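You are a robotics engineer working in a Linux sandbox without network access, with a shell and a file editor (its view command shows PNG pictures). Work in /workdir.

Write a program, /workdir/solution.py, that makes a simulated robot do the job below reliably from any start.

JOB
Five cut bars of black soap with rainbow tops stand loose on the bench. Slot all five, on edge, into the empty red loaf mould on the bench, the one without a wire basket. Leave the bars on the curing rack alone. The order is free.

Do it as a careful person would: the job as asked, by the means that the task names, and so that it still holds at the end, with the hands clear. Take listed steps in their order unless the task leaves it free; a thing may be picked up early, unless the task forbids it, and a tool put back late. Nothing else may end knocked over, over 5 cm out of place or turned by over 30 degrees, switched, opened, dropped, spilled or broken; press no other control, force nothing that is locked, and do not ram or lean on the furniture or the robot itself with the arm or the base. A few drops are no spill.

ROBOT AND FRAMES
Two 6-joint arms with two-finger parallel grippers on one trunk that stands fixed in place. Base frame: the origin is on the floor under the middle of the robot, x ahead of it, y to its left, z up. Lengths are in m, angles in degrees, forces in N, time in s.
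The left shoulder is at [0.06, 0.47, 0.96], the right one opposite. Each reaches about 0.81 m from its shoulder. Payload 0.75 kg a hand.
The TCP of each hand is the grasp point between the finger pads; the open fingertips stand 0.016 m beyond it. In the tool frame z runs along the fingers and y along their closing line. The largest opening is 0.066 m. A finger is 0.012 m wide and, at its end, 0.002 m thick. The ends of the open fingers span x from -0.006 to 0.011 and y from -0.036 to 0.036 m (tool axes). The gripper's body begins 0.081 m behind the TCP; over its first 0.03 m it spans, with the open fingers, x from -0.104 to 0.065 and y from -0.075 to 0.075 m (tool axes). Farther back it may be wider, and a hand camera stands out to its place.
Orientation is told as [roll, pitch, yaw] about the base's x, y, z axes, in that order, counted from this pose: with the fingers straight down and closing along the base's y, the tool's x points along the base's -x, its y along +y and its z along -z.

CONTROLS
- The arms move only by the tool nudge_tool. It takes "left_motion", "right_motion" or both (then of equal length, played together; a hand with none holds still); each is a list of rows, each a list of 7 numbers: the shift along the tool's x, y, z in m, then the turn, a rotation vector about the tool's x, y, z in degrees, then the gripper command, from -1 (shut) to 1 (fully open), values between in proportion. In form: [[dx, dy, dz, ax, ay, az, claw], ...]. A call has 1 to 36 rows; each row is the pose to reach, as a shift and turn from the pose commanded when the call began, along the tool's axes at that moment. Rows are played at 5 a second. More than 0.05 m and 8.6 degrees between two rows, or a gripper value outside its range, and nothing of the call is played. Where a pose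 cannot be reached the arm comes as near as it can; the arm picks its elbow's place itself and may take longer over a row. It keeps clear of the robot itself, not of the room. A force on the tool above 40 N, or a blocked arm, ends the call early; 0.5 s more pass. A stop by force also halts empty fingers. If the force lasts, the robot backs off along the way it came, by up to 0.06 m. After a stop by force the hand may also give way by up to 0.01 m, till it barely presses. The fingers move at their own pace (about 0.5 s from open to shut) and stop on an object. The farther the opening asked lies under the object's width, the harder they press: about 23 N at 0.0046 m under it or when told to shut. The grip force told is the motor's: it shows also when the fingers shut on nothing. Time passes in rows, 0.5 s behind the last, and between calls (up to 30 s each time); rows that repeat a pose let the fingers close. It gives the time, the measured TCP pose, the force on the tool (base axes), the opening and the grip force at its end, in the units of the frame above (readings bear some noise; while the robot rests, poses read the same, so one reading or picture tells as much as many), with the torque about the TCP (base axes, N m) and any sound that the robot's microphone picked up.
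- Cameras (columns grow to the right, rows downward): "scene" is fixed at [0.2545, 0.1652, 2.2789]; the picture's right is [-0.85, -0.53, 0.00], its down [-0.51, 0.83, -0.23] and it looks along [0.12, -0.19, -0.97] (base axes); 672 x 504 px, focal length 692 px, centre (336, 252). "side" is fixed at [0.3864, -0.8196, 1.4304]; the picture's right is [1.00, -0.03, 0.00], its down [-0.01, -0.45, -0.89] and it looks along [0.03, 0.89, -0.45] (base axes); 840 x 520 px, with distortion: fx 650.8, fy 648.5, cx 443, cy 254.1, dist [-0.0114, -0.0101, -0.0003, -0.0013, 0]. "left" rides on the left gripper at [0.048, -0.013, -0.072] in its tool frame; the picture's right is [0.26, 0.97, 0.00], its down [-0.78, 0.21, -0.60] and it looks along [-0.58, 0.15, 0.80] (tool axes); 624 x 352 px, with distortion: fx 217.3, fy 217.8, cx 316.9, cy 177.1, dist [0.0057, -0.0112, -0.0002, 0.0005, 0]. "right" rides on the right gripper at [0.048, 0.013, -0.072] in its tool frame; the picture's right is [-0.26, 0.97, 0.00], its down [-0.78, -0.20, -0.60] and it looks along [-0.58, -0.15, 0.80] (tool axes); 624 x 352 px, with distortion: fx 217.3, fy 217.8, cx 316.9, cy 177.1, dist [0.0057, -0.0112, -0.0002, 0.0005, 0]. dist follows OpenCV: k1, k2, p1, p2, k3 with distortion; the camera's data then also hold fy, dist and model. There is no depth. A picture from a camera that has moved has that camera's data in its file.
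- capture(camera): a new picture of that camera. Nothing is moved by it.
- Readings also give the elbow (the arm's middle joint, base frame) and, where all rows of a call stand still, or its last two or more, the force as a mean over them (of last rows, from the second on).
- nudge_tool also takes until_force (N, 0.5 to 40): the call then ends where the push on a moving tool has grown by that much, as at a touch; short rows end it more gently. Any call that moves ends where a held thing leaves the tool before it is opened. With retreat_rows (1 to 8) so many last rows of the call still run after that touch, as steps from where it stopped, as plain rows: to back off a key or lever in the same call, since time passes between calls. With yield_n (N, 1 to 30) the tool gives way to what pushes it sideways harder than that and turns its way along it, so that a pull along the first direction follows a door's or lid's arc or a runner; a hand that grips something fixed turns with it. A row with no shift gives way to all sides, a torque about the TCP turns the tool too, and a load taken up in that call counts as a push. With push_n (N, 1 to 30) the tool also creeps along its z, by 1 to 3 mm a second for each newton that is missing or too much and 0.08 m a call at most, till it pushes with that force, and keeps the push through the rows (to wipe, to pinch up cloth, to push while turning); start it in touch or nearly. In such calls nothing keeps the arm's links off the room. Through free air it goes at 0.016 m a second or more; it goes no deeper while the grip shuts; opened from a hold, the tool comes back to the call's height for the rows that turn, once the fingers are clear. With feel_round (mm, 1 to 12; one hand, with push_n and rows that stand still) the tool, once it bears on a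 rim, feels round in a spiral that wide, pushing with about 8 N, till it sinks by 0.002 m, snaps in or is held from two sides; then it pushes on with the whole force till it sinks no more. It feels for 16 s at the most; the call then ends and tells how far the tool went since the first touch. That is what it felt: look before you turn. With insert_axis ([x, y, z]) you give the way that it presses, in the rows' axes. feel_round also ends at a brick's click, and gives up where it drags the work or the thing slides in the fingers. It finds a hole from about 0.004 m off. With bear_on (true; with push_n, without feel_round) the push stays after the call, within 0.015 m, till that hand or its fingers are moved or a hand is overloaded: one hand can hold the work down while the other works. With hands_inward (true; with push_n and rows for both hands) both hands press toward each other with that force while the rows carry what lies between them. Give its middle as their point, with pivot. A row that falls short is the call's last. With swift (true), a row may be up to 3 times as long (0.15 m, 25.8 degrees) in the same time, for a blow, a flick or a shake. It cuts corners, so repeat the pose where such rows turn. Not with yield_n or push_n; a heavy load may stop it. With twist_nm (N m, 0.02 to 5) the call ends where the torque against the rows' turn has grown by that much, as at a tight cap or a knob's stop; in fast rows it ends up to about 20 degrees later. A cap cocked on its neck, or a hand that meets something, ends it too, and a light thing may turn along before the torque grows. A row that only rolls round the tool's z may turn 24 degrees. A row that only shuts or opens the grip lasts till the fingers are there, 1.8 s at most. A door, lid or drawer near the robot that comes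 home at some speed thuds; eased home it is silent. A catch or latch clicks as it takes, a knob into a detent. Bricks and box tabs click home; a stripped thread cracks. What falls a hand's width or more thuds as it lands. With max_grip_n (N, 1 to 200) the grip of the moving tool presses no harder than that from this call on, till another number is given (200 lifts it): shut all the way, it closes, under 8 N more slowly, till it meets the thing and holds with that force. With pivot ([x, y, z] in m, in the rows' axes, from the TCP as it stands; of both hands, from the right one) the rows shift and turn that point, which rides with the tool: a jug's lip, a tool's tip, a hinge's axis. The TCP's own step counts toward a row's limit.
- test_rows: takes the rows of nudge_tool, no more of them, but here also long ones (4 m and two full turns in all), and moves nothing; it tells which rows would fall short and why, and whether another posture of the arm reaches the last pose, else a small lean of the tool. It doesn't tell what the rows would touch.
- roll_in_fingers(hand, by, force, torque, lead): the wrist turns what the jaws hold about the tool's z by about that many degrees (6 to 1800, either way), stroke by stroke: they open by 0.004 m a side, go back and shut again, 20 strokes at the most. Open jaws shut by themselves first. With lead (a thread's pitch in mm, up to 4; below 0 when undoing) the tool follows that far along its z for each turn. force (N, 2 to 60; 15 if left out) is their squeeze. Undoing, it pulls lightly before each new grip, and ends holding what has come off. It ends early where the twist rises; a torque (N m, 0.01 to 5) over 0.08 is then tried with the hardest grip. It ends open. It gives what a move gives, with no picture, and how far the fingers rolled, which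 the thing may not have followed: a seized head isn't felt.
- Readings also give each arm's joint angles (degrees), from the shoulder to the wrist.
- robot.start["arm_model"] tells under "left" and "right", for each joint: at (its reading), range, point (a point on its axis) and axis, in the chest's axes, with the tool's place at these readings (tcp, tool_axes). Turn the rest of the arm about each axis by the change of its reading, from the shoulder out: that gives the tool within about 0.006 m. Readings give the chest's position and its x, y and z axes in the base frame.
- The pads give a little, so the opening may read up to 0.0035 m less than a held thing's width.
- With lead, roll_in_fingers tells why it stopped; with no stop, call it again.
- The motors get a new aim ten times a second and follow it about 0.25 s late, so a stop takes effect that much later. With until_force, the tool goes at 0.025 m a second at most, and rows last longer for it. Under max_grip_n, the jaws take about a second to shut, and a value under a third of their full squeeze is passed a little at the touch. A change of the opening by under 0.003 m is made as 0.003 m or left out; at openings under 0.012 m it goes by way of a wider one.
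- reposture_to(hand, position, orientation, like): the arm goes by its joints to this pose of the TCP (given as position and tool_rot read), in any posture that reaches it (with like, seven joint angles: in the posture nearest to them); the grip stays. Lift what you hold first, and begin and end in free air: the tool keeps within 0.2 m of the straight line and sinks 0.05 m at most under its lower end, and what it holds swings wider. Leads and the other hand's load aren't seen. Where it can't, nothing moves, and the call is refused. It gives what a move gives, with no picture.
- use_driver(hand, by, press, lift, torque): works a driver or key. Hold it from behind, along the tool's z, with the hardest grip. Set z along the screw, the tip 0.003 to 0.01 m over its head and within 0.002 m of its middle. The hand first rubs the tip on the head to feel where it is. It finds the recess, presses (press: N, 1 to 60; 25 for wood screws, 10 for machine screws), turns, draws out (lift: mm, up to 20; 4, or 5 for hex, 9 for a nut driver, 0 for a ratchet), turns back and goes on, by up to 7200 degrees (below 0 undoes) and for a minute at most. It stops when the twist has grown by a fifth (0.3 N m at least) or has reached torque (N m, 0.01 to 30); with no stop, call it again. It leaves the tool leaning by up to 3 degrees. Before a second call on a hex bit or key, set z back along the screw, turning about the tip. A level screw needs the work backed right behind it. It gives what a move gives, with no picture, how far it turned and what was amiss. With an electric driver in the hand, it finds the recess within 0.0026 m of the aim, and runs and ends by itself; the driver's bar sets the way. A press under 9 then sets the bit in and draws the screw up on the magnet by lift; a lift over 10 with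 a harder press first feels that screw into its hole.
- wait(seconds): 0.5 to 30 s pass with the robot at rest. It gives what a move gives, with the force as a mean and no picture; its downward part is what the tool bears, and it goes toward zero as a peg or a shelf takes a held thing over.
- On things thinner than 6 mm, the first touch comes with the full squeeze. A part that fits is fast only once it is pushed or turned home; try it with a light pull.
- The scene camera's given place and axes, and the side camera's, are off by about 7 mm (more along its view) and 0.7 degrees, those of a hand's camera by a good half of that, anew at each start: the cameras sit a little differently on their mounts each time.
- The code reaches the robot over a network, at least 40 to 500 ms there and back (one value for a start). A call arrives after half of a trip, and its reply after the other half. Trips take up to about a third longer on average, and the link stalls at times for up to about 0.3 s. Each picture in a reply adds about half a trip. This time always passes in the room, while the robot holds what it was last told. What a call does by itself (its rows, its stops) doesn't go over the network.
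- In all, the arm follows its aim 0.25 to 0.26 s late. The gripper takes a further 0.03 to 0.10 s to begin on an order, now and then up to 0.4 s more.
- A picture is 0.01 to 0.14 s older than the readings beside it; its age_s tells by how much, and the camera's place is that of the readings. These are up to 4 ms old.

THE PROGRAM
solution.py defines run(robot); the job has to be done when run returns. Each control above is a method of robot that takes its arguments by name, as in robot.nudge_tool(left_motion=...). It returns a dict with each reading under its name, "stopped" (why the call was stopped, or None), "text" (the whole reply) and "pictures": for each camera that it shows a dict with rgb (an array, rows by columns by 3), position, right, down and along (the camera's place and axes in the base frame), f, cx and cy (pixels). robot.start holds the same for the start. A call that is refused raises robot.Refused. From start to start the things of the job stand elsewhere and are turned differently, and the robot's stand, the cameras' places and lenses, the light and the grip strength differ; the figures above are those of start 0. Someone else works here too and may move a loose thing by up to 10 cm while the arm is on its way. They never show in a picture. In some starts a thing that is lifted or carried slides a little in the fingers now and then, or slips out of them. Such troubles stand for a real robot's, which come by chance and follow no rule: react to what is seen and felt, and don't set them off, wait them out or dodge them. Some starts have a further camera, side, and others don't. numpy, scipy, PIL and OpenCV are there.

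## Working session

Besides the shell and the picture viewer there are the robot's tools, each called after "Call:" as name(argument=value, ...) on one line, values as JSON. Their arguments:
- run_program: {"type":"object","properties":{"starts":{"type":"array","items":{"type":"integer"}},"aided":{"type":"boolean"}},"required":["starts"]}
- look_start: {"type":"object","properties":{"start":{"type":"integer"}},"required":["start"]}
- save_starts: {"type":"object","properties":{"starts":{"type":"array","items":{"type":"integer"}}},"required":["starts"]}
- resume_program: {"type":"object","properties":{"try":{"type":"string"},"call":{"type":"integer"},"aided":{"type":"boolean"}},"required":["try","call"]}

Start 0 reads:
clock: 0.0
left_position: [0.2777, 0.0854, 1.1237]
left_tool_rot: [0.6, 0.3, 0.0]
left_contact_force: [0.5, -0.4, 0.2]
left_moment: [0.04, 0.03, -0.02]
left_finger_gap: 0.066
left_finger_force: 0.0
left_joint angles: [60.5, 21.0, 0.0, 48.6, 0.0, 111.1, 60.4]
left_elbow: [0.1401, 0.3279, 1.219]
right_position: [0.2577, -0.1326, 1.1241]
right_tool_rot: [-0.5, 0.3, 0.1]
right_contact_force: [-0.1, 0.2, -0.2]
right_moment: [-0.07, 0.03, 0.01]
right_finger_gap: 0.066
right_finger_force: 0.1
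right_joint angles: [59.6, 8.4, 0.0, 66.9, 0.0, 105.3, 59.5]
right_elbow: [0.1118, -0.381, 1.2481]
chest position: [0.0001, 0.0001, 0.9598]
chest axes: [[1.0, 0.0, 0.0], [0.0, 1.0, 0.0], [0.0, 0.0, 1.0]]
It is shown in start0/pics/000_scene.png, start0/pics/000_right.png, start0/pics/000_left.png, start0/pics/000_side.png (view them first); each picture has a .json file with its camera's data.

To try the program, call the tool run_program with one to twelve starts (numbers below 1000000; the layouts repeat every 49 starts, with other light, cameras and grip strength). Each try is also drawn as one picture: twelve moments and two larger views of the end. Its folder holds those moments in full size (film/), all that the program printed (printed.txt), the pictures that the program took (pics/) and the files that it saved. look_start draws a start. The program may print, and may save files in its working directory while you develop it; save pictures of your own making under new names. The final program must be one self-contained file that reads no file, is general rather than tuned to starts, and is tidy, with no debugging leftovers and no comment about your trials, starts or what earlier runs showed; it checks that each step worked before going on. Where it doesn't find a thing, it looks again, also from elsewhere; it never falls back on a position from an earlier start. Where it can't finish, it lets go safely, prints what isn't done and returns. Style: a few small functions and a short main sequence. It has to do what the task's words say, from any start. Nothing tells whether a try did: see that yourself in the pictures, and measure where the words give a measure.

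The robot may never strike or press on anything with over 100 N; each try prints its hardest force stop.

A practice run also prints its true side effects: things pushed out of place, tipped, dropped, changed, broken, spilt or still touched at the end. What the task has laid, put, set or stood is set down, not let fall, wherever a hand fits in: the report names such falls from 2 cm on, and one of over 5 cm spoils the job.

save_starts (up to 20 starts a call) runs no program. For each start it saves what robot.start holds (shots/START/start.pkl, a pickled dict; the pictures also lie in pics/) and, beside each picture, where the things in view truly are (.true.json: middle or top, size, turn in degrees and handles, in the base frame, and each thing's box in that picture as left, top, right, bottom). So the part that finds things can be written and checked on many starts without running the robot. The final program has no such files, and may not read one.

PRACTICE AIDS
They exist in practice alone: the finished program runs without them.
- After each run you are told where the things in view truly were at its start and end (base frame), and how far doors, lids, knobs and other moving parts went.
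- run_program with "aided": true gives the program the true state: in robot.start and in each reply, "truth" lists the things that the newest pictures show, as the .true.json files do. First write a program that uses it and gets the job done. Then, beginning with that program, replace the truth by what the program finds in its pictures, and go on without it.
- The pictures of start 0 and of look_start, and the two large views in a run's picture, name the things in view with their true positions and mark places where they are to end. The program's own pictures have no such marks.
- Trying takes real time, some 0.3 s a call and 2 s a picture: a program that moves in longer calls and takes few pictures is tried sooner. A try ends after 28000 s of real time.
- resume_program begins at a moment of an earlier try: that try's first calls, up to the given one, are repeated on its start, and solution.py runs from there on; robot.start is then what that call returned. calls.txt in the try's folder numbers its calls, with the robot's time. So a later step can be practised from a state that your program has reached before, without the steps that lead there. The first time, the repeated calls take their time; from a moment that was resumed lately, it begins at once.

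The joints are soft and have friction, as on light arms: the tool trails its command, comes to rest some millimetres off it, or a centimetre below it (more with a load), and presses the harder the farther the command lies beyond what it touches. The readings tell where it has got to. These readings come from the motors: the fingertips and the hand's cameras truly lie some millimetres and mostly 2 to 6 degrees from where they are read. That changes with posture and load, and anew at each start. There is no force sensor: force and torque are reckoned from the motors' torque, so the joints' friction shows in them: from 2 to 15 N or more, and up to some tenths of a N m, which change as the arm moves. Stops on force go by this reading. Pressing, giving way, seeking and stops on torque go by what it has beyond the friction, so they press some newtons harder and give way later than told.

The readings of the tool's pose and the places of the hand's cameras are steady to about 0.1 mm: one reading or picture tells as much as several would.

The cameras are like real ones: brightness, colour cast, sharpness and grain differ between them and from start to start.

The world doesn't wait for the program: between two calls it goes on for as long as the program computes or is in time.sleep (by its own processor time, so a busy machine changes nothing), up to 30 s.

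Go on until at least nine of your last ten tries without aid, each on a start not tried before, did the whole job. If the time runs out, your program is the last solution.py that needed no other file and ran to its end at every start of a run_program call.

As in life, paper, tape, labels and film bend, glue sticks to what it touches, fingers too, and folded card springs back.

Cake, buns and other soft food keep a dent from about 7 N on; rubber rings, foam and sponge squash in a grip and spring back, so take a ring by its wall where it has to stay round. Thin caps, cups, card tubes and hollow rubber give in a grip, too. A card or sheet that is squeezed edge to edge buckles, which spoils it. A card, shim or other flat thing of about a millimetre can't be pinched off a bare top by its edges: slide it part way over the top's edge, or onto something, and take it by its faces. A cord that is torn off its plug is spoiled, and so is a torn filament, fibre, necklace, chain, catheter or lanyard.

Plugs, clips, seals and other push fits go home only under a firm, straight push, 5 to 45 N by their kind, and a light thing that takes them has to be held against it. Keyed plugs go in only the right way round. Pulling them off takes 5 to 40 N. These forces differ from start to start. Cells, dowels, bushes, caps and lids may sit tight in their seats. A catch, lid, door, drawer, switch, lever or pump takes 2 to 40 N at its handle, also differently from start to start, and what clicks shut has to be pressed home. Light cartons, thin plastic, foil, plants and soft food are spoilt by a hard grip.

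```bash
cd /workdir; ls -laR . | head -50; cat start0/pics/*.json; nproc; free -g; python3 -V
```

```text
.:
total 16
drwxr-xr-x  4 agent agent 4096 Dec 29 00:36 .
drwxr-xr-x 22 root  root  4096 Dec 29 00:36 ..
drwxr-xr-x  2 agent agent 4096 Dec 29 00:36 pics
drwxr-xr-x  3 agent agent 4096 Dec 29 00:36 start0

./pics:
total 8
drwxr-xr-x 2 agent agent 4096 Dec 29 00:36 .
drwxr-xr-x 4 agent agent 4096 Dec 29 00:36 ..

./start0:
total 12
drwxr-xr-x 3 agent agent 4096 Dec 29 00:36 .
drwxr-xr-x 4 agent agent 4096 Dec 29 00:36 ..
drwxr-xr-x 2 agent agent 4096 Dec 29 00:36 pics

./start0/pics:
total 1696
drwxr-xr-x 2 agent agent   4096 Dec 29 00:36 .
drwxr-xr-x 3 agent agent   4096 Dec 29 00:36 ..
-rw-r--r-- 1 agent agent    276 Jan  1  1970 000_left.json
-rw-r--r-- 1 agent agent 321569 Jan  1  1970 000_left.png
-rw-r--r-- 1 agent agent    280 Jan  1  1970 000_right.json
-rw-r--r-- 1 agent agent 265811 Jan  1  1970 000_right.png
-rw-r--r-- 1 agent agent    195 Jan  1  1970 000_scene.json
-rw-r--r-- 1 agent agent 532655 Jan  1  1970 000_scene.png
-rw-r--r-- 1 agent agent    279 Jan  1  1970 000_side.json
-rw-r--r-- 1 agent agent 584569 Jan  1  1970 000_side.png
{"position": [0.2294, 0.0722, 1.1964], "right": [-0.2572, 0.9663, 0.0113], "down": [0.7781, 0.2002, 0.5953], "along": [0.573, 0.1618, -0.8034], "f": 217.3, "cx": 316.9, "cy": 177.1, "fy": 217.8, "dist": [0.0057, -0.0112, -0.0002, 0.0005, 0], "model": "radial", "age_s": 0.042}{"position": [0.2096, -0.1196, 1.1964], "right": [0.2527, 0.9675, -0.0102], "down": [0.7793, -0.1972, 0.5949], "along": [0.5735, -0.1583, -0.8037], "f": 217.3, "cx": 316.9, "cy": 177.1, "fy": 217.8, "dist": [0.0057, -0.0112, -0.0002, 0.0005, 0], "model": "radial", "age_s": 0.026}{"position": [0.2545, 0.1652, 2.2789], "right": [-0.85, -0.5267, 0.0], "down":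 [-0.513, 0.8278, -0.2271], "along": [0.1196, -0.193, -0.9739], "f": 692.4, "cx": 336.0, "cy": 252.0, "age_s": 0.065}{"position": [0.3864, -0.8196, 1.4304], "right": [0.9995, -0.0324, 0.0], "down": [-0.0145, -0.4461, -0.8949], "along": [0.029, 0.8944, -0.4463], "f": 650.8, "cx": 443.0, "cy": 254.1, "fy": 648.5, "dist": [-0.0114, -0.0101, -0.0003, -0.0013, 0], "model": "radial", "age_s": 0.093}2
               total        used        free      shared  buff/cache   available
Mem:               3           0           3           0           0           3
Swap:              0           0           0
Python 3.13.15
```

View /workdir/start0/pics/000_scene.png

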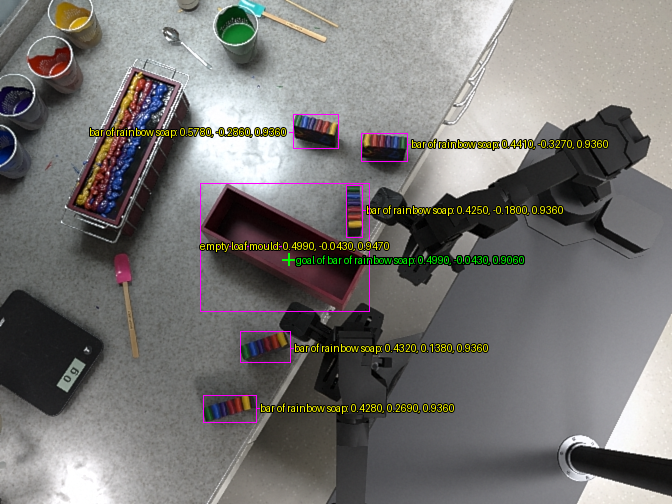

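View /workdir/start0/pics/000_right.png

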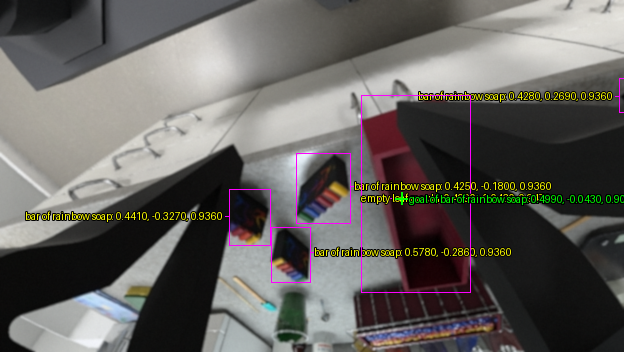

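View /workdir/start0/pics/000_left.png

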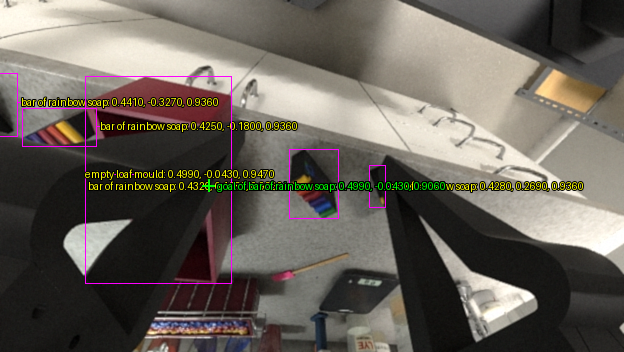

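View /workdir/start0/pics/000_side.png

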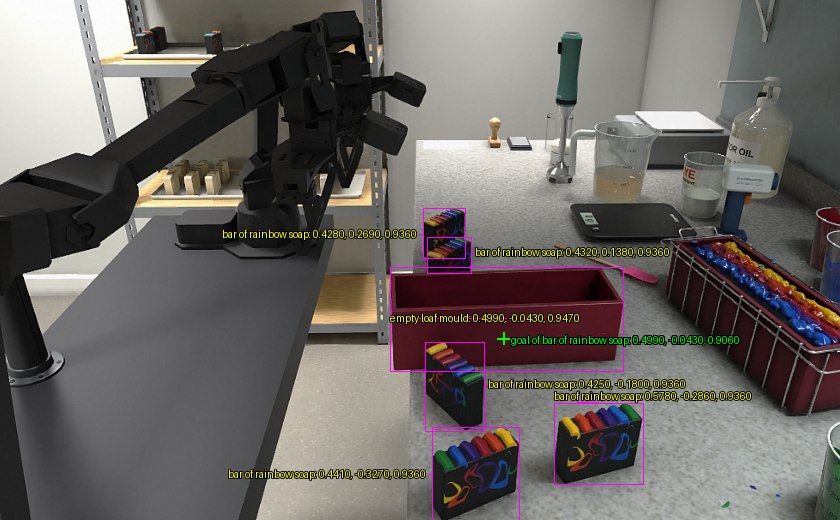

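Call:
save_starts(starts=[0,1,2,3,4,5,6,7,8,9,10,11,12,13,14,15,16,17,18,19])

```text
shots/0: start.pkl, pics/000_scene.true.json, pics/000_right.true.json, pics/000_left.true.json, pics/000_side.true.json
shots/1: start.pkl, pics/000_scene.true.json, pics/000_right.true.json, pics/000_left.true.json, pics/000_side.true.json
shots/2: start.pkl, pics/000_scene.true.json, pics/000_right.true.json, pics/000_left.true.json, pics/000_side.true.json
shots/3: start.pkl, pics/000_scene.true.json, pics/000_right.true.json, pics/000_left.true.json, pics/000_side.true.json
shots/4: start.pkl, pics/000_scene.true.json, pics/000_right.true.json, pics/000_left.true.json, pics/000_side.true.json
shots/5: start.pkl, pics/000_scene.true.json, pics/000_right.true.json, pics/000_left.true.json, pics/000_side.true.json
shots/6: start.pkl, pics/000_scene.true.json, pics/000_right.true.json, pics/000_left.true.json, pics/000_side.true.json
shots/7: start.pkl, pics/000_scene.true.json, pics/000_right.true.json, pics/000_left.true.json, pics/000_side.true.json
shots/8: start.pkl, pics/000_scene.true.json, pics/000_right.true.json, pics/000_left.true.json, pics/000_side.true.json
shots/9: start.pkl, pics/000_scene.true.json, pics/000_right.true.json, pics/000_left.true.json, pics/000_side.true.json
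shots/10: start.pkl, pics/000_scene.true.json, pics/000_right.true.json, pics/000_left.true.json, pics/000_side.true.json
shots/11: start.pkl, pics/000_scene.true.json, pics/000_right.true.json, pics/000_left.true.json, pics/000_side.true.json
shots/12: start.pkl, pics/000_scene.true.json, pics/000_right.true.json, pics/000_left.true.json, pics/000_side.true.json
shots/13: start.pkl, pics/000_scene.true.json, pics/000_right.true.json, pics/000_left.true.json, pics/000_side.true.json
shots/14: start.pkl, pics/000_scene.true.json, pics/000_right.true.json, pics/000_left.true.json, pics/000_side.true.json
shots/15: start.pkl, pics/000_scene.true.json, pics/000_right.true.json, pics/000_left.true.json, pics/000_side.true.json
shots/16: start.pkl, pics/000_scene.true.json, pics/000_right.true.json, pics/000_left.true.json, pics/000_side.true.json
shots/17: start.pkl, pics/000_scene.true.json, pics/000_right.true.json, pics/000_left.true.json, pics/000_side.true.json
shots/18: start.pkl, pics/000_scene.true.json, pics/000_right.true.json, pics/000_left.true.json, pics/000_side.true.json
shots/19: start.pkl, pics/000_scene.true.json, pics/000_right.true.json, pics/000_left.true.json, pics/000_side.true.json
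```

Call:
save_starts(starts=[20,21,22,23,24,25,26,27,28,29,30,31,32,33,34,35,36,37,38,39])

```text
shots/20: start.pkl, pics/000_scene.true.json, pics/000_right.true.json, pics/000_left.true.json, pics/000_side.true.json
shots/21: start.pkl, pics/000_scene.true.json, pics/000_right.true.json, pics/000_left.true.json, pics/000_side.true.json
shots/22: start.pkl, pics/000_scene.true.json, pics/000_right.true.json, pics/000_left.true.json, pics/000_side.true.json
shots/23: start.pkl, pics/000_scene.true.json, pics/000_right.true.json, pics/000_left.true.json, pics/000_side.true.json
shots/24: start.pkl, pics/000_scene.true.json, pics/000_right.true.json, pics/000_left.true.json, pics/000_side.true.json
shots/25: start.pkl, pics/000_scene.true.json, pics/000_right.true.json, pics/000_left.true.json, pics/000_side.true.json
shots/26: start.pkl, pics/000_scene.true.json, pics/000_right.true.json, pics/000_left.true.json, pics/000_side.true.json
shots/27: start.pkl, pics/000_scene.true.json, pics/000_right.true.json, pics/000_left.true.json, pics/000_side.true.json
shots/28: start.pkl, pics/000_scene.true.json, pics/000_right.true.json, pics/000_left.true.json, pics/000_side.true.json
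shots/29: start.pkl, pics/000_scene.true.json, pics/000_right.true.json, pics/000_left.true.json, pics/000_side.true.json
shots/30: start.pkl, pics/000_scene.true.json, pics/000_right.true.json, pics/000_left.true.json, pics/000_side.true.json
shots/31: start.pkl, pics/000_scene.true.json, pics/000_right.true.json, pics/000_left.true.json, pics/000_side.true.json
shots/32: start.pkl, pics/000_scene.true.json, pics/000_right.true.json, pics/000_left.true.json, pics/000_side.true.json
shots/33: start.pkl, pics/000_scene.true.json, pics/000_right.true.json, pics/000_left.true.json, pics/000_side.true.json
shots/34: start.pkl, pics/000_scene.true.json, pics/000_right.true.json, pics/000_left.true.json, pics/000_side.true.json
shots/35: start.pkl, pics/000_scene.true.json, pics/000_right.true.json, pics/000_left.true.json, pics/000_side.true.json
shots/36: start.pkl, pics/000_scene.true.json, pics/000_right.true.json, pics/000_left.true.json, pics/000_side.true.json
shots/37: start.pkl, pics/000_scene.true.json, pics/000_right.true.json, pics/000_left.true.json, pics/000_side.true.json
shots/38: start.pkl, pics/000_scene.true.json, pics/000_right.true.json, pics/000_left.true.json, pics/000_side.true.json
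shots/39: start.pkl, pics/000_scene.true.json, pics/000_right.true.json, pics/000_left.true.json, pics/000_side.true.json
```

```bash
cd /workdir; ls shots/0 shots/0/pics; cat shots/0/pics/000_scene.true.json; echo; cat shots/0/pics/000_left.true.json; echo; python3 -c "
import pickle
d=pickle.load(open('shots/0/start.pkl','rb'))
for k,v in d.items():
    if k=='pictures':
        for c,p in v.items(): print(c,{a:(b if a!='rgb' else b.shape) for a,b in p.items()})
    else: print(k,repr(v))
"; pip list 2>/dev/null
```

```text
shots/0:
pics
start.pkl

shots/0/pics:
000_left.json
000_left.png
000_left.true.json
000_right.json
000_right.png
000_right.true.json
000_scene.json
000_scene.png
000_scene.true.json
000_side.json
000_side.png
000_side.true.json
{"time_s": 0.0, "things": [{"name": "bar of rainbow soap", "centre": [0.428, 0.269, 0.936], "size": [0.088, 0.026, 0.073], "yaw": 47.0, "tilt": 0, "foot_top_z": [0.9, 0.972], "box": [203, 395, 256, 422]}, {"name": "spare mould", "top": [0.499, -0.043, 0.906], "size": [0.296, 0.089], "yaw": -177.0}, {"name": "bar of rainbow soap", "centre": [0.425, -0.18, 0.936], "size": [0.088, 0.026, 0.073], "yaw": -57.0, "tilt": 0, "foot_top_z": [0.9, 0.972], "box": [346, 185, 362, 237]}, {"name": "bar of rainbow soap", "centre": [0.432, 0.138, 0.936], "size": [0.088, 0.026, 0.073], "yaw": 50.0, "tilt": 0, "foot_top_z": [0.9, 0.972], "box": [240, 331, 290, 362]}, {"name": "bar of rainbow soap", "centre": [0.441, -0.327, 0.936], "size": [0.088, 0.026, 0.073], "yaw": -154.0, "tilt": 0, "foot_top_z": [0.9, 0.972], "box": [361, 133, 407, 161]}, {"name": "bar of rainbow soap", "centre": [0.578, -0.286, 0.936], "size": [0.088, 0.026, 0.073], "yaw": 17.0, "tilt": 0, "foot_top_z": [0.9, 0.972], "box": [293, 114, 338, 148]}, {"name": "empty loaf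 mould", "centre": [0.499, -0.043, 0.947], "size": [0.308, 0.104, 0.095], "yaw": -177.0, "tilt": 0, "foot_top_z": [0.9, 0.995], "box": [200, 183, 369, 311]}]}
{"time_s": 0.0, "things": [{"name": "bar of rainbow soap", "centre": [0.428, 0.269, 0.936], "size": [0.088, 0.026, 0.073], "yaw": 47.0, "tilt": 0, "foot_top_z": [0.9, 0.972], "box": [369, 165, 385, 207]}, {"name": "spare mould", "top": [0.499, -0.043, 0.906], "size": [0.296, 0.089], "yaw": -177.0}, {"name": "bar of rainbow soap", "centre": [0.425, -0.18, 0.936], "size": [0.088, 0.026, 0.073], "yaw": -57.0, "tilt": 0, "foot_top_z": [0.9, 0.972], "box": [22, 108, 96, 146]}, {"name": "bar of rainbow soap", "centre": [0.432, 0.138, 0.936], "size": [0.088, 0.026, 0.073], "yaw": 50.0, "tilt": 0, "foot_top_z": [0.9, 0.972], "box": [289, 149, 338, 218]}, {"name": "bar of rainbow soap", "centre": [0.441, -0.327, 0.936], "size": [0.088, 0.026, 0.073], "yaw": -154.0, "tilt": 0, "foot_top_z": [0.9, 0.972], "box": [-30, 73, 17, 136]}, {"name": "bar of rainbow soap", "centre": [0.578, -0.286, 0.936], "size": [0.088, 0.026, 0.073], "yaw": 17.0, "tilt": 0, "foot_top_z": [0.9, 0.972]}, {"name": "empty loaf mould", "centre": [0.499, -0.043, 0.947], "size": [0.308, 0.104, 0.095], "yaw": -177.0, "tilt": 0, "foot_top_z": [0.9, 0.995], "box": [85, 76, 231, 283]}]}
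stopped None
text 'clock: 0.0\nleft_position: [0.2777, 0.0854, 1.1237]\nleft_tool_rot: [0.6, 0.3, 0.0]\nleft_contact_force: [0.5, -0.4, 0.2]\nleft_moment: [0.04, 0.03, -0.02]\nleft_finger_gap: 0.066\nleft_finger_force: 0.0\nleft_joint angles: [60.5, 21.0, 0.0, 48.6, 0.0, 111.1, 60.4]\nleft_elbow: [0.1401, 0.3279, 1.219]\nright_position: [0.2577, -0.1326, 1.1241]\nright_tool_rot: [-0.5, 0.3, 0.1]\nright_contact_force: [-0.1, 0.2, -0.2]\nright_moment: [-0.07, 0.03, 0.01]\nright_finger_gap: 0.066\nright_finger_force: 0.1\nright_joint angles: [59.6, 8.4, 0.0, 66.9, 0.0, 105.3, 59.5]\nright_elbow: [0.1118, -0.381, 1.2481]\nchest position: [0.0001, 0.0001, 0.9598]\nchest axes: [[1.0, 0.0, 0.0], [0.0, 1.0, 0.0], [0.0, 0.0, 1.0]]'
clock 0.0
left_position [0.2777, 0.0854, 1.1237]
left_tool_rot [0.6, 0.3, 0.0]
left_contact_force [0.5, -0.4, 0.2]
left_moment [0.04, 0.03, -0.02]
left_finger_gap 0.066
left_finger_force 0.0
left_joint angles [60.5, 21.0, 0.0, 48.6, 0.0, 111.1, 60.4]
left_elbow [0.1401, 0.3279, 1.219]
right_position [0.2577, -0.1326, 1.1241]
right_tool_rot [-0.5, 0.3, 0.1]
right_contact_force [-0.1, 0.2, -0.2]
right_moment [-0.07, 0.03, 0.01]
right_finger_gap 0.066
right_finger_force 0.1
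right_joint angles [59.6, 8.4, 0.0, 66.9, 0.0, 105.3, 59.5]
right_elbow [0.1118, -0.381, 1.2481]
chest position [0.0001, 0.0001, 0.9598]
chest axes [[1.0, 0.0, 0.0], [0.0, 1.0, 0.0], [0.0, 0.0, 1.0]]
scene {'position': array([0.2545, 0.1652, 2.2789]), 'right': array([-0.85  , -0.5267,  0.    ]), 'down': array([-0.513 ,  0.8278, -0.2271]), 'along': array([ 0.1196, -0.193 , -0.9739]), 'f': 692.4, 'cx': 336.0, 'cy': 252.0, 'age_s': 0.065, 'rgb': (504, 672, 3)}
right {'position': array([ 0.2096, -0.1196,  1.1964]), 'right': array([ 0.2527,  0.9675, -0.0102]), 'down': array([ 0.7793, -0.1972,  0.5949]), 'along': array([ 0.5735, -0.1583, -0.8037]), 'f': 217.3, 'cx': 316.9, 'cy': 177.1, 'fy': 217.8, 'dist': array([ 0.0057, -0.0112, -0.0002,  0.0005,  0.    ]), 'model': 'radial', 'age_s': 0.026, 'rgb': (352, 624, 3)}
left {'position': array([0.2294, 0.0722, 1.1964]), 'right': array([-0.2572,  0.9663,  0.0113]), 'down': array([0.7781, 0.2002, 0.5953]), 'along': array([ 0.573 ,  0.1618, -0.8034]), 'f': 217.3, 'cx': 316.9, 'cy': 177.1, 'fy': 217.8, 'dist': array([ 0.0057, -0.0112, -0.0002,  0.0005,  0.    ]), 'model': 'radial', 'age_s': 0.042, 'rgb': (352, 624, 3)}
side {'position': array([ 0.3864, -0.8196,  1.4304]), 'right': array([ 0.9995, -0.0324,  0.    ]), 'down': array([-0.0145, -0.4461, -0.8949]), 'along': array([ 0.029 ,  0.8944, -0.4463]), 'f': 650.8, 'cx': 443.0, 'cy': 254.1, 'fy': 648.5, 'dist': array([-0.0114, -0.0101, -0.0003, -0.0013,  0.    ]), 'model': 'radial', 'age_s': 0.093, 'rgb': (520, 840, 3)}
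arm_model {'left': {'at': [60.5, 20.98, 0.0, 48.63, 0.0, 111.07, 60.45], 'range': [[-175.0, 175.0], [-104.0, 70.0], [0.0, 0.0], [2.0, 178.0], [-175.0, 175.0], [-105.0, 126.0], [-175.0, 175.0]], 'point': [[0.06, 0.47, -0.048], [0.06, 0.47, 0.0], [0.06, 0.47, 0.0], [0.1403, 0.3281, 0.2588], [0.2326, 0.165, 0.3285], [0.2788, 0.0834, 0.3633], [0.2782, 0.0845, 0.2586]], 'axis': [[0.0, 0.0, -1.0], [0.8703, 0.4925, 0.0], [0.0, 0.0, 0.0], [0.8703, 0.4925, 0.0], [-0.4616, 0.8158, -0.3484], [0.8703, 0.4925, 0.0], [0.0058, -0.0103, 0.9999]], 'slides': [False, False, False, False, False, False, False], 'tcp': [0.2777, 0.0854, 0.1636], 'tool_axes': [[-1.0, 0.0001, 0.005], [0.0001, 0.9999, 0.0103], [-0.005, 0.0103, -0.9999]]}, 'right': {'at': [59.62, 8.44, 0.0, 66.92, 0.04, 105.28, 59.47], 'range': [[-175.0, 175.0], [-104.0, 70.0], [0.0, 0.0], [2.0, 178.0], [-175.0, 175.0], [-105.0, 126.0], [-175.0, 175.0]], 'point': [[0.06, -0.47, -0.0481], [0.06, -0.47, 0.0], [0.06, -0.47, 0.0], [0.1121, -0.3812, 0.288], [0.2099, -0.2142, 0.3385], [0.2588, -0.1308, 0.3638], [0.2582, -0.1317, 0.2591]], 'axis': [[0.0, 0.0, 1.0], [-0.8627, 0.5057, 0.0], [0.0, 0.0, 0.0], [-0.8627, 0.5057, 0.0], [0.4893, 0.8347, 0.2527], [-0.8628, 0.5055, 0.0006], [-0.0062, -0.0094, -0.9999]], 'slides': [False, False, False, False, False, False, False], 'tcp': [0.2577, -0.1326, 0.1641], 'tool_axes': [[-1.0, -0.002, 0.0054], [-0.0021, 1.0, -0.0094], [-0.0054, -0.0094, -0.9999]]}}
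```

Call:
save_starts(starts=[40,41,42,43,44,45,46,47,48,49,50,51,52,53,54,55,56,57,58,59])

```text
shots/40: start.pkl, pics/000_scene.true.json, pics/000_right.true.json, pics/000_left.true.json, pics/000_side.true.json
shots/41: start.pkl, pics/000_scene.true.json, pics/000_right.true.json, pics/000_left.true.json, pics/000_side.true.json
shots/42: start.pkl, pics/000_scene.true.json, pics/000_right.true.json, pics/000_left.true.json, pics/000_side.true.json
shots/43: start.pkl, pics/000_scene.true.json, pics/000_right.true.json, pics/000_left.true.json, pics/000_side.true.json
shots/44: start.pkl, pics/000_scene.true.json, pics/000_right.true.json, pics/000_left.true.json, pics/000_side.true.json
shots/45: start.pkl, pics/000_scene.true.json, pics/000_right.true.json, pics/000_left.true.json, pics/000_side.true.json
shots/46: start.pkl, pics/000_scene.true.json, pics/000_right.true.json, pics/000_left.true.json, pics/000_side.true.json
shots/47: start.pkl, pics/000_scene.true.json, pics/000_right.true.json, pics/000_left.true.json, pics/000_side.true.json
shots/48: start.pkl, pics/000_scene.true.json, pics/000_right.true.json, pics/000_left.true.json, pics/000_side.true.json
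shots/49: start.pkl, pics/000_scene.true.json, pics/000_right.true.json, pics/000_left.true.json, pics/000_side.true.json
shots/50: start.pkl, pics/000_scene.true.json, pics/000_right.true.json, pics/000_left.true.json, pics/000_side.true.json
shots/51: start.pkl, pics/000_scene.true.json, pics/000_right.true.json, pics/000_left.true.json, pics/000_side.true.json
shots/52: start.pkl, pics/000_scene.true.json, pics/000_right.true.json, pics/000_left.true.json, pics/000_side.true.json
shots/53: start.pkl, pics/000_scene.true.json, pics/000_right.true.json, pics/000_left.true.json, pics/000_side.true.json
shots/54: start.pkl, pics/000_scene.true.json, pics/000_right.true.json, pics/000_left.true.json, pics/000_side.true.json
shots/55: start.pkl, pics/000_scene.true.json, pics/000_right.true.json, pics/000_left.true.json, pics/000_side.true.json
shots/56: start.pkl, pics/000_scene.true.json, pics/000_right.true.json, pics/000_left.true.json, pics/000_side.true.json
shots/57: start.pkl, pics/000_scene.true.json, pics/000_right.true.json, pics/000_left.true.json, pics/000_side.true.json
shots/58: start.pkl, pics/000_scene.true.json, pics/000_right.true.json, pics/000_left.true.json, pics/000_side.true.json
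shots/59: start.pkl, pics/000_scene.true.json, pics/000_right.true.json, pics/000_left.true.json, pics/000_side.true.json
```

```bash
cd /workdir; mkdir -p dev; cat > dev/lay.py <<'E'
import pickle,json,glob,numpy as np
for s in range(60):
    d=pickle.load(open(f'shots/{s}/start.pkl','rb'))
    th={}
    for f in glob.glob(f'shots/{s}/pics/*.true.json'):
        for t in json.load(open(f))['things']:
            th[(t['name'],tuple(t.get('centre',t.get('top'))))]=t
    p=d['pictures']['scene']
    print(s,list(d['pictures']),'scene',p['position'],p['along'],p['f'],p['rgb'].shape,d['chest position'],d['arm_model']['left']['point'][1])
    for k,t in sorted(th.items()):
        print('    ',t['name'],k[1],t['size'],t['yaw'],t.get('tilt'),t.get('foot_top_z'))
E
python3 dev/lay.py | head -150; python3 -c "import cv2,scipy,numpy;print(cv2.__version__,scipy.__version__,numpy.__version__)"; python3 -c "import matplotlib; print(matplotlib.__version__)"; python3 -c "import mujoco"
```

```text
0 ['scene', 'right', 'left', 'side'] scene [0.2545 0.1652 2.2789] [ 0.1196 -0.193  -0.9739] 692.4 (504, 672, 3) [0.0001, 0.0001, 0.9598] [0.06, 0.47, 0.0]
     bar of rainbow soap (0.425, -0.18, 0.936) [0.088, 0.026, 0.073] -57.0 0 [0.9, 0.972]
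     bar of rainbow soap (0.428, 0.269, 0.936) [0.088, 0.026, 0.073] 47.0 0 [0.9, 0.972]
     bar of rainbow soap (0.432, 0.138, 0.936) [0.088, 0.026, 0.073] 50.0 0 [0.9, 0.972]
     bar of rainbow soap (0.441, -0.327, 0.936) [0.088, 0.026, 0.073] -154.0 0 [0.9, 0.972]
     bar of rainbow soap (0.578, -0.286, 0.936) [0.088, 0.026, 0.073] 17.0 0 [0.9, 0.972]
     empty loaf mould (0.499, -0.043, 0.947) [0.308, 0.104, 0.095] -177.0 0 [0.9, 0.995]
     spare mould (0.499, -0.043, 0.906) [0.296, 0.089] -177.0 None None
1 ['scene', 'right', 'left', 'side'] scene [ 0.3982 -0.0781  1.9453] [-0.0915  0.0172 -0.9957] 584.1 (504, 672, 3) [-0.0, -0.0001, 0.9602] [0.06, 0.47, 0.0]
     bar of rainbow soap (0.333, -0.36, 0.936) [0.088, 0.026, 0.073] 120.0 0 [0.9, 0.972]
     bar of rainbow soap (0.371, 0.224, 0.936) [0.088, 0.026, 0.073] 75.0 0 [0.9, 0.972]
     bar of rainbow soap (0.39, -0.166, 0.936) [0.088, 0.026, 0.073] 61.0 0 [0.9, 0.972]
     bar of rainbow soap (0.481, 0.127, 0.936) [0.088, 0.026, 0.073] -99.0 0 [0.9, 0.972]
     bar of rainbow soap (0.535, -0.258, 0.936) [0.088, 0.026, 0.073] 59.0 0 [0.9, 0.972]
     empty loaf mould (0.435, -0.05, 0.947) [0.308, 0.104, 0.095] 0.0 0 [0.9, 0.995]
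     pink spatula spoon (0.612, 0.208, 0.904) [0.21, 0.028, 0.009] -47.0 1 [0.898, 0.91]
     spare mould (0.435, -0.05, 0.906) [0.296, 0.089] 0.0 None None
2 ['scene', 'right', 'left', 'side'] scene [0.13   0.3065 1.9432] [ 0.1137 -0.3682 -0.9228] 518.2 (504, 672, 3) [-0.0001, -0.0, 0.9599] [0.06, 0.47, 0.0]
     bar of rainbow soap (0.234, 0.194, 0.936) [0.088, 0.026, 0.073] -98.0 0 [0.9, 0.972]
     bar of rainbow soap (0.259, -0.201, 0.936) [0.088, 0.026, 0.073] 53.0 0 [0.9, 0.972]
     bar of rainbow soap (0.269, -0.325, 0.936) [0.088, 0.026, 0.073] 145.0 0 [0.9, 0.972]
     bar of rainbow soap (0.399, 0.183, 0.936) [0.088, 0.026, 0.073] -85.0 0 [0.9, 0.972]
     bar of rainbow soap (0.476, -0.271, 0.936) [0.088, 0.026, 0.073] 63.0 0 [0.9, 0.972]
     cup of green batter (0.67, -0.375, 0.95) [0.088, 0.086, 0.1] -80.0 0 [0.9, 1.0]
4.12.0 1.16.1 2.3.5Traceback (most recent call last):
  File "/workdir/dev/lay.py", line 11, in <module>
    print('    ',t['name'],k[1],t['size'],t['yaw'],t.get('tilt'),t.get('foot_top_z'))
                                ~^^^^^^^^
KeyError: 'size'
Traceback (most recent call last):
  File "<string>", line 1, in <module>
    import matplotlib; print(matplotlib.__version__)
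    ^^^^^^^^^^^^^^^^^
ModuleNotFoundError: No module named 'matplotlib'
```

```bash
cd /workdir; cat > dev/mont.py <<'E'
import pickle,sys,numpy as np,cv2
def mont(ims,cols,out,scale=1):
    ims=[cv2.resize(i,None,fx=scale,fy=scale,interpolation=cv2.INTER_AREA if scale<1 else cv2.INTER_CUBIC) for i in ims]
    h=max(i.shape[0] for i in ims);w=max(i.shape[1] for i in ims)
    rows=-(-len(ims)//cols)
    M=np.zeros((rows*h,cols*w,3),np.uint8)
    for k,i in enumerate(ims):
        M[k//cols*h:k//cols*h+i.shape[0],k%cols*w:k%cols*w+i.shape[1]]=i
    cv2.imwrite(out,M[:,:,::-1])
if __name__=='__main__':
    ims=[]
    for s in sys.argv[3:]:
        d=pickle.load(open(f'shots/{s}/start.pkl','rb'))
        if sys.argv[1] in d['pictures']:
            i=d['pictures'][sys.argv[1]]['rgb'].copy()
            cv2.putText(i,s,(5,25),0,1,(255,255,0),2)
            ims.append(i)
    mont(ims,3,sys.argv[2])
E
python3 dev/mont.py scene /tmp/m1.png 1 2 3 4 5 6 7 8 9;python3 dev/mont.py scene /tmp/m2.png 10 11 12 13 14 15 16 17 18
```

```text
(no output)
```

View /tmp/m1.png

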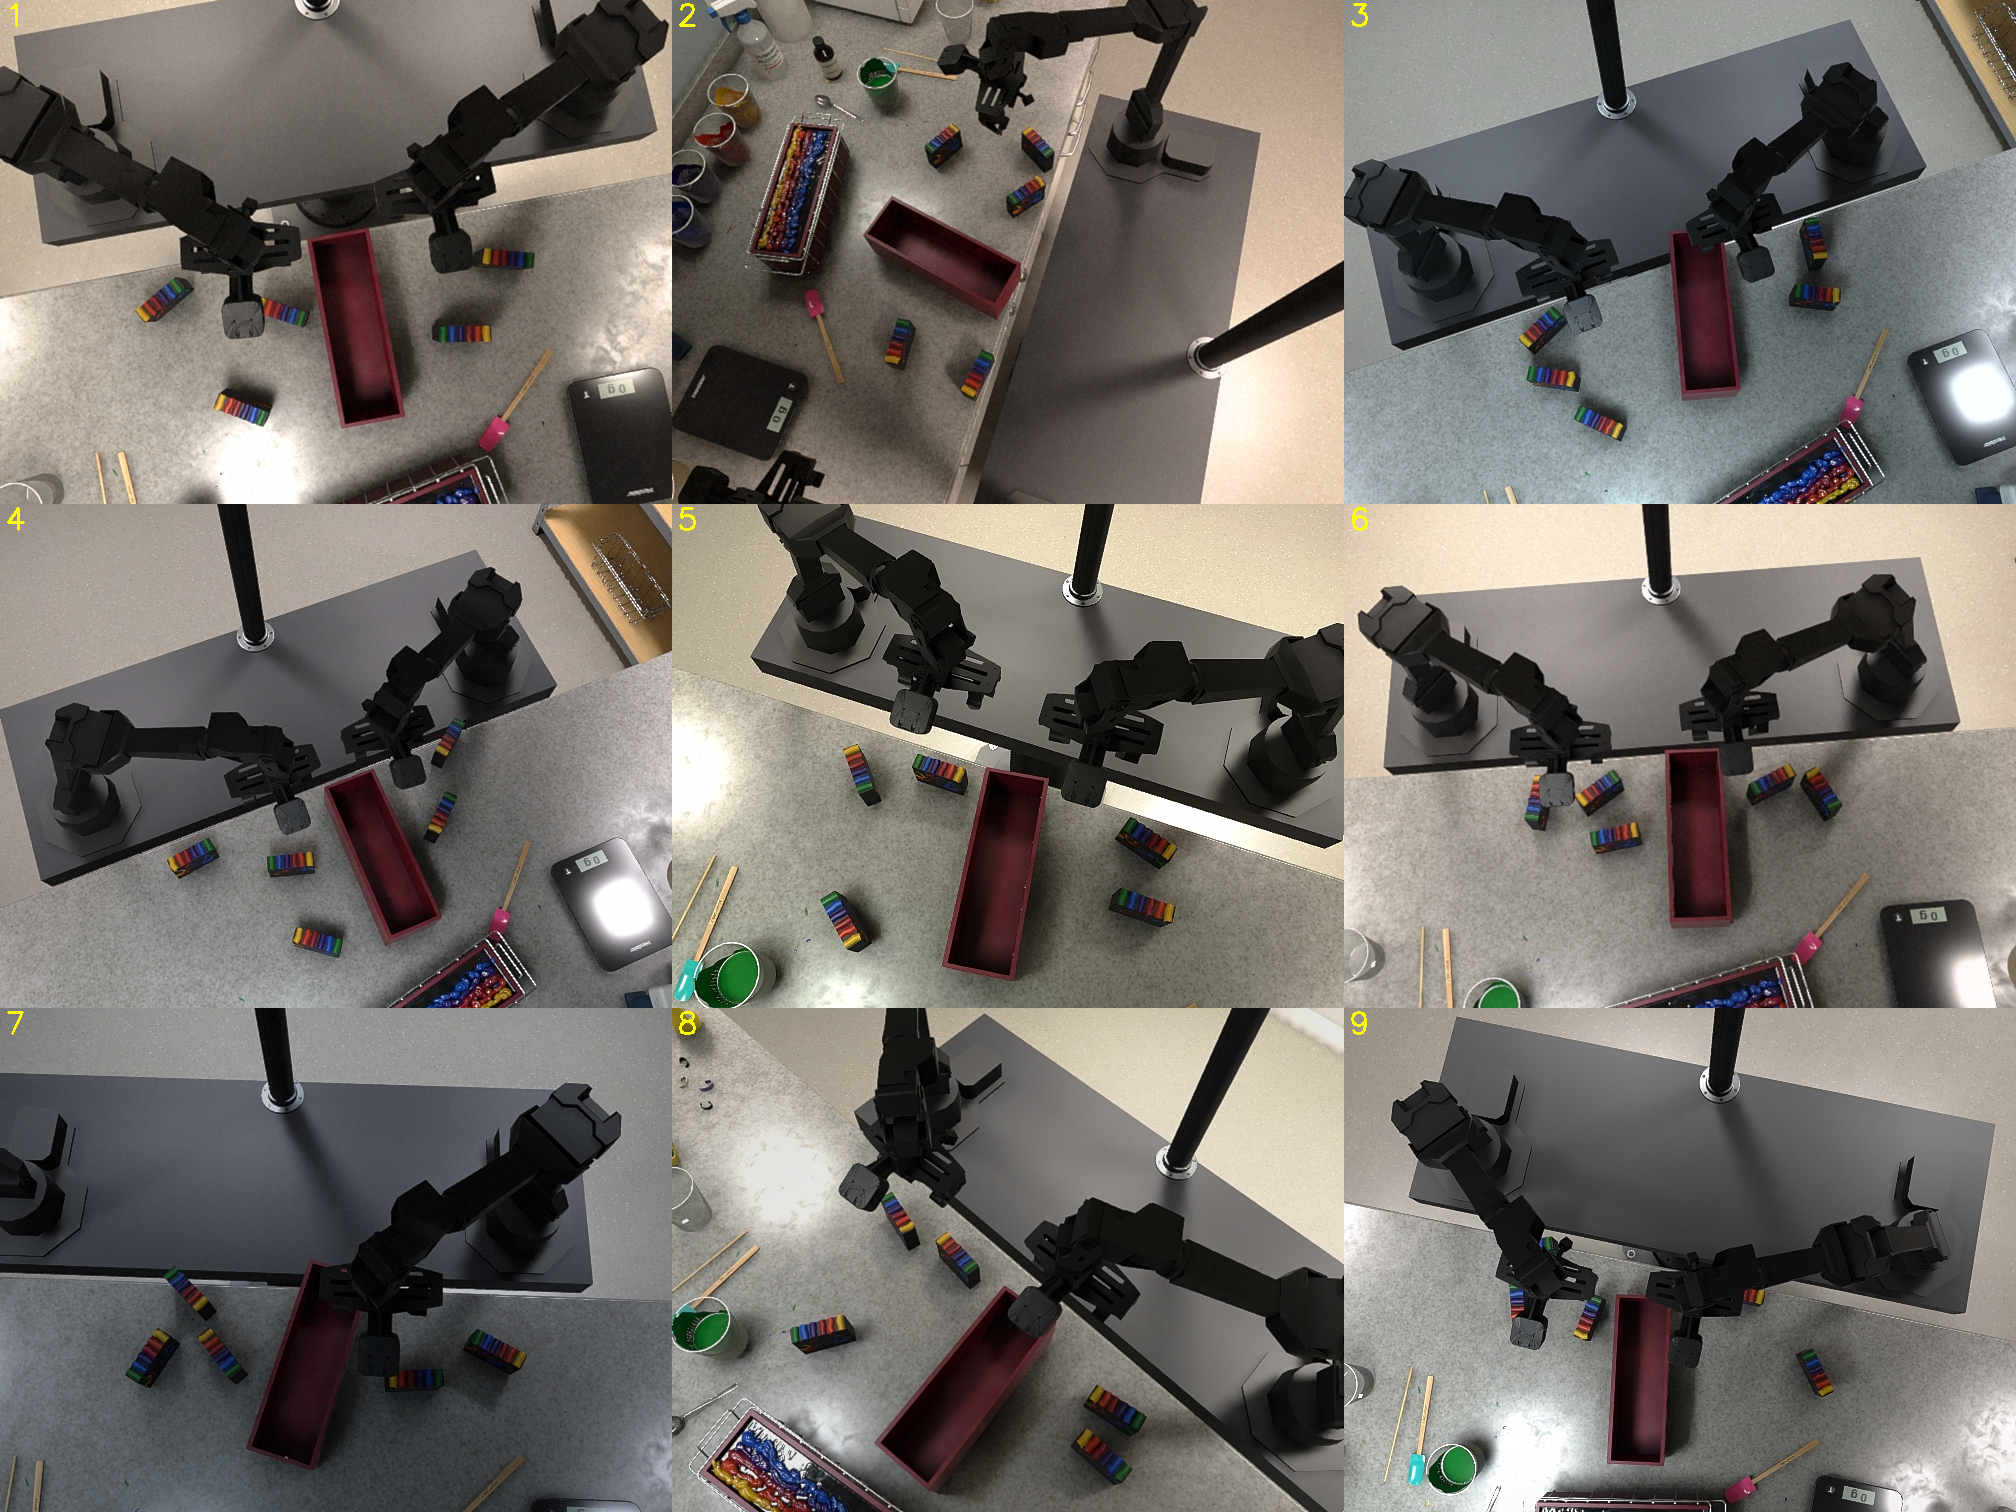

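```bash
cd /workdir; python3 dev/mont.py side /tmp/m3.png 1 2 3 4 5 6; python3 - <<'E'
import pickle,cv2,numpy as np
d=pickle.load(open('shots/0/start.pkl','rb'))
i=d['pictures']['side']['rgb']
cv2.imwrite('/tmp/z.png',cv2.resize(i[230:520,370:680,::-1],None,fx=4,fy=4,interpolation=cv2.INTER_CUBIC))
E
```

```text
(no output)
```

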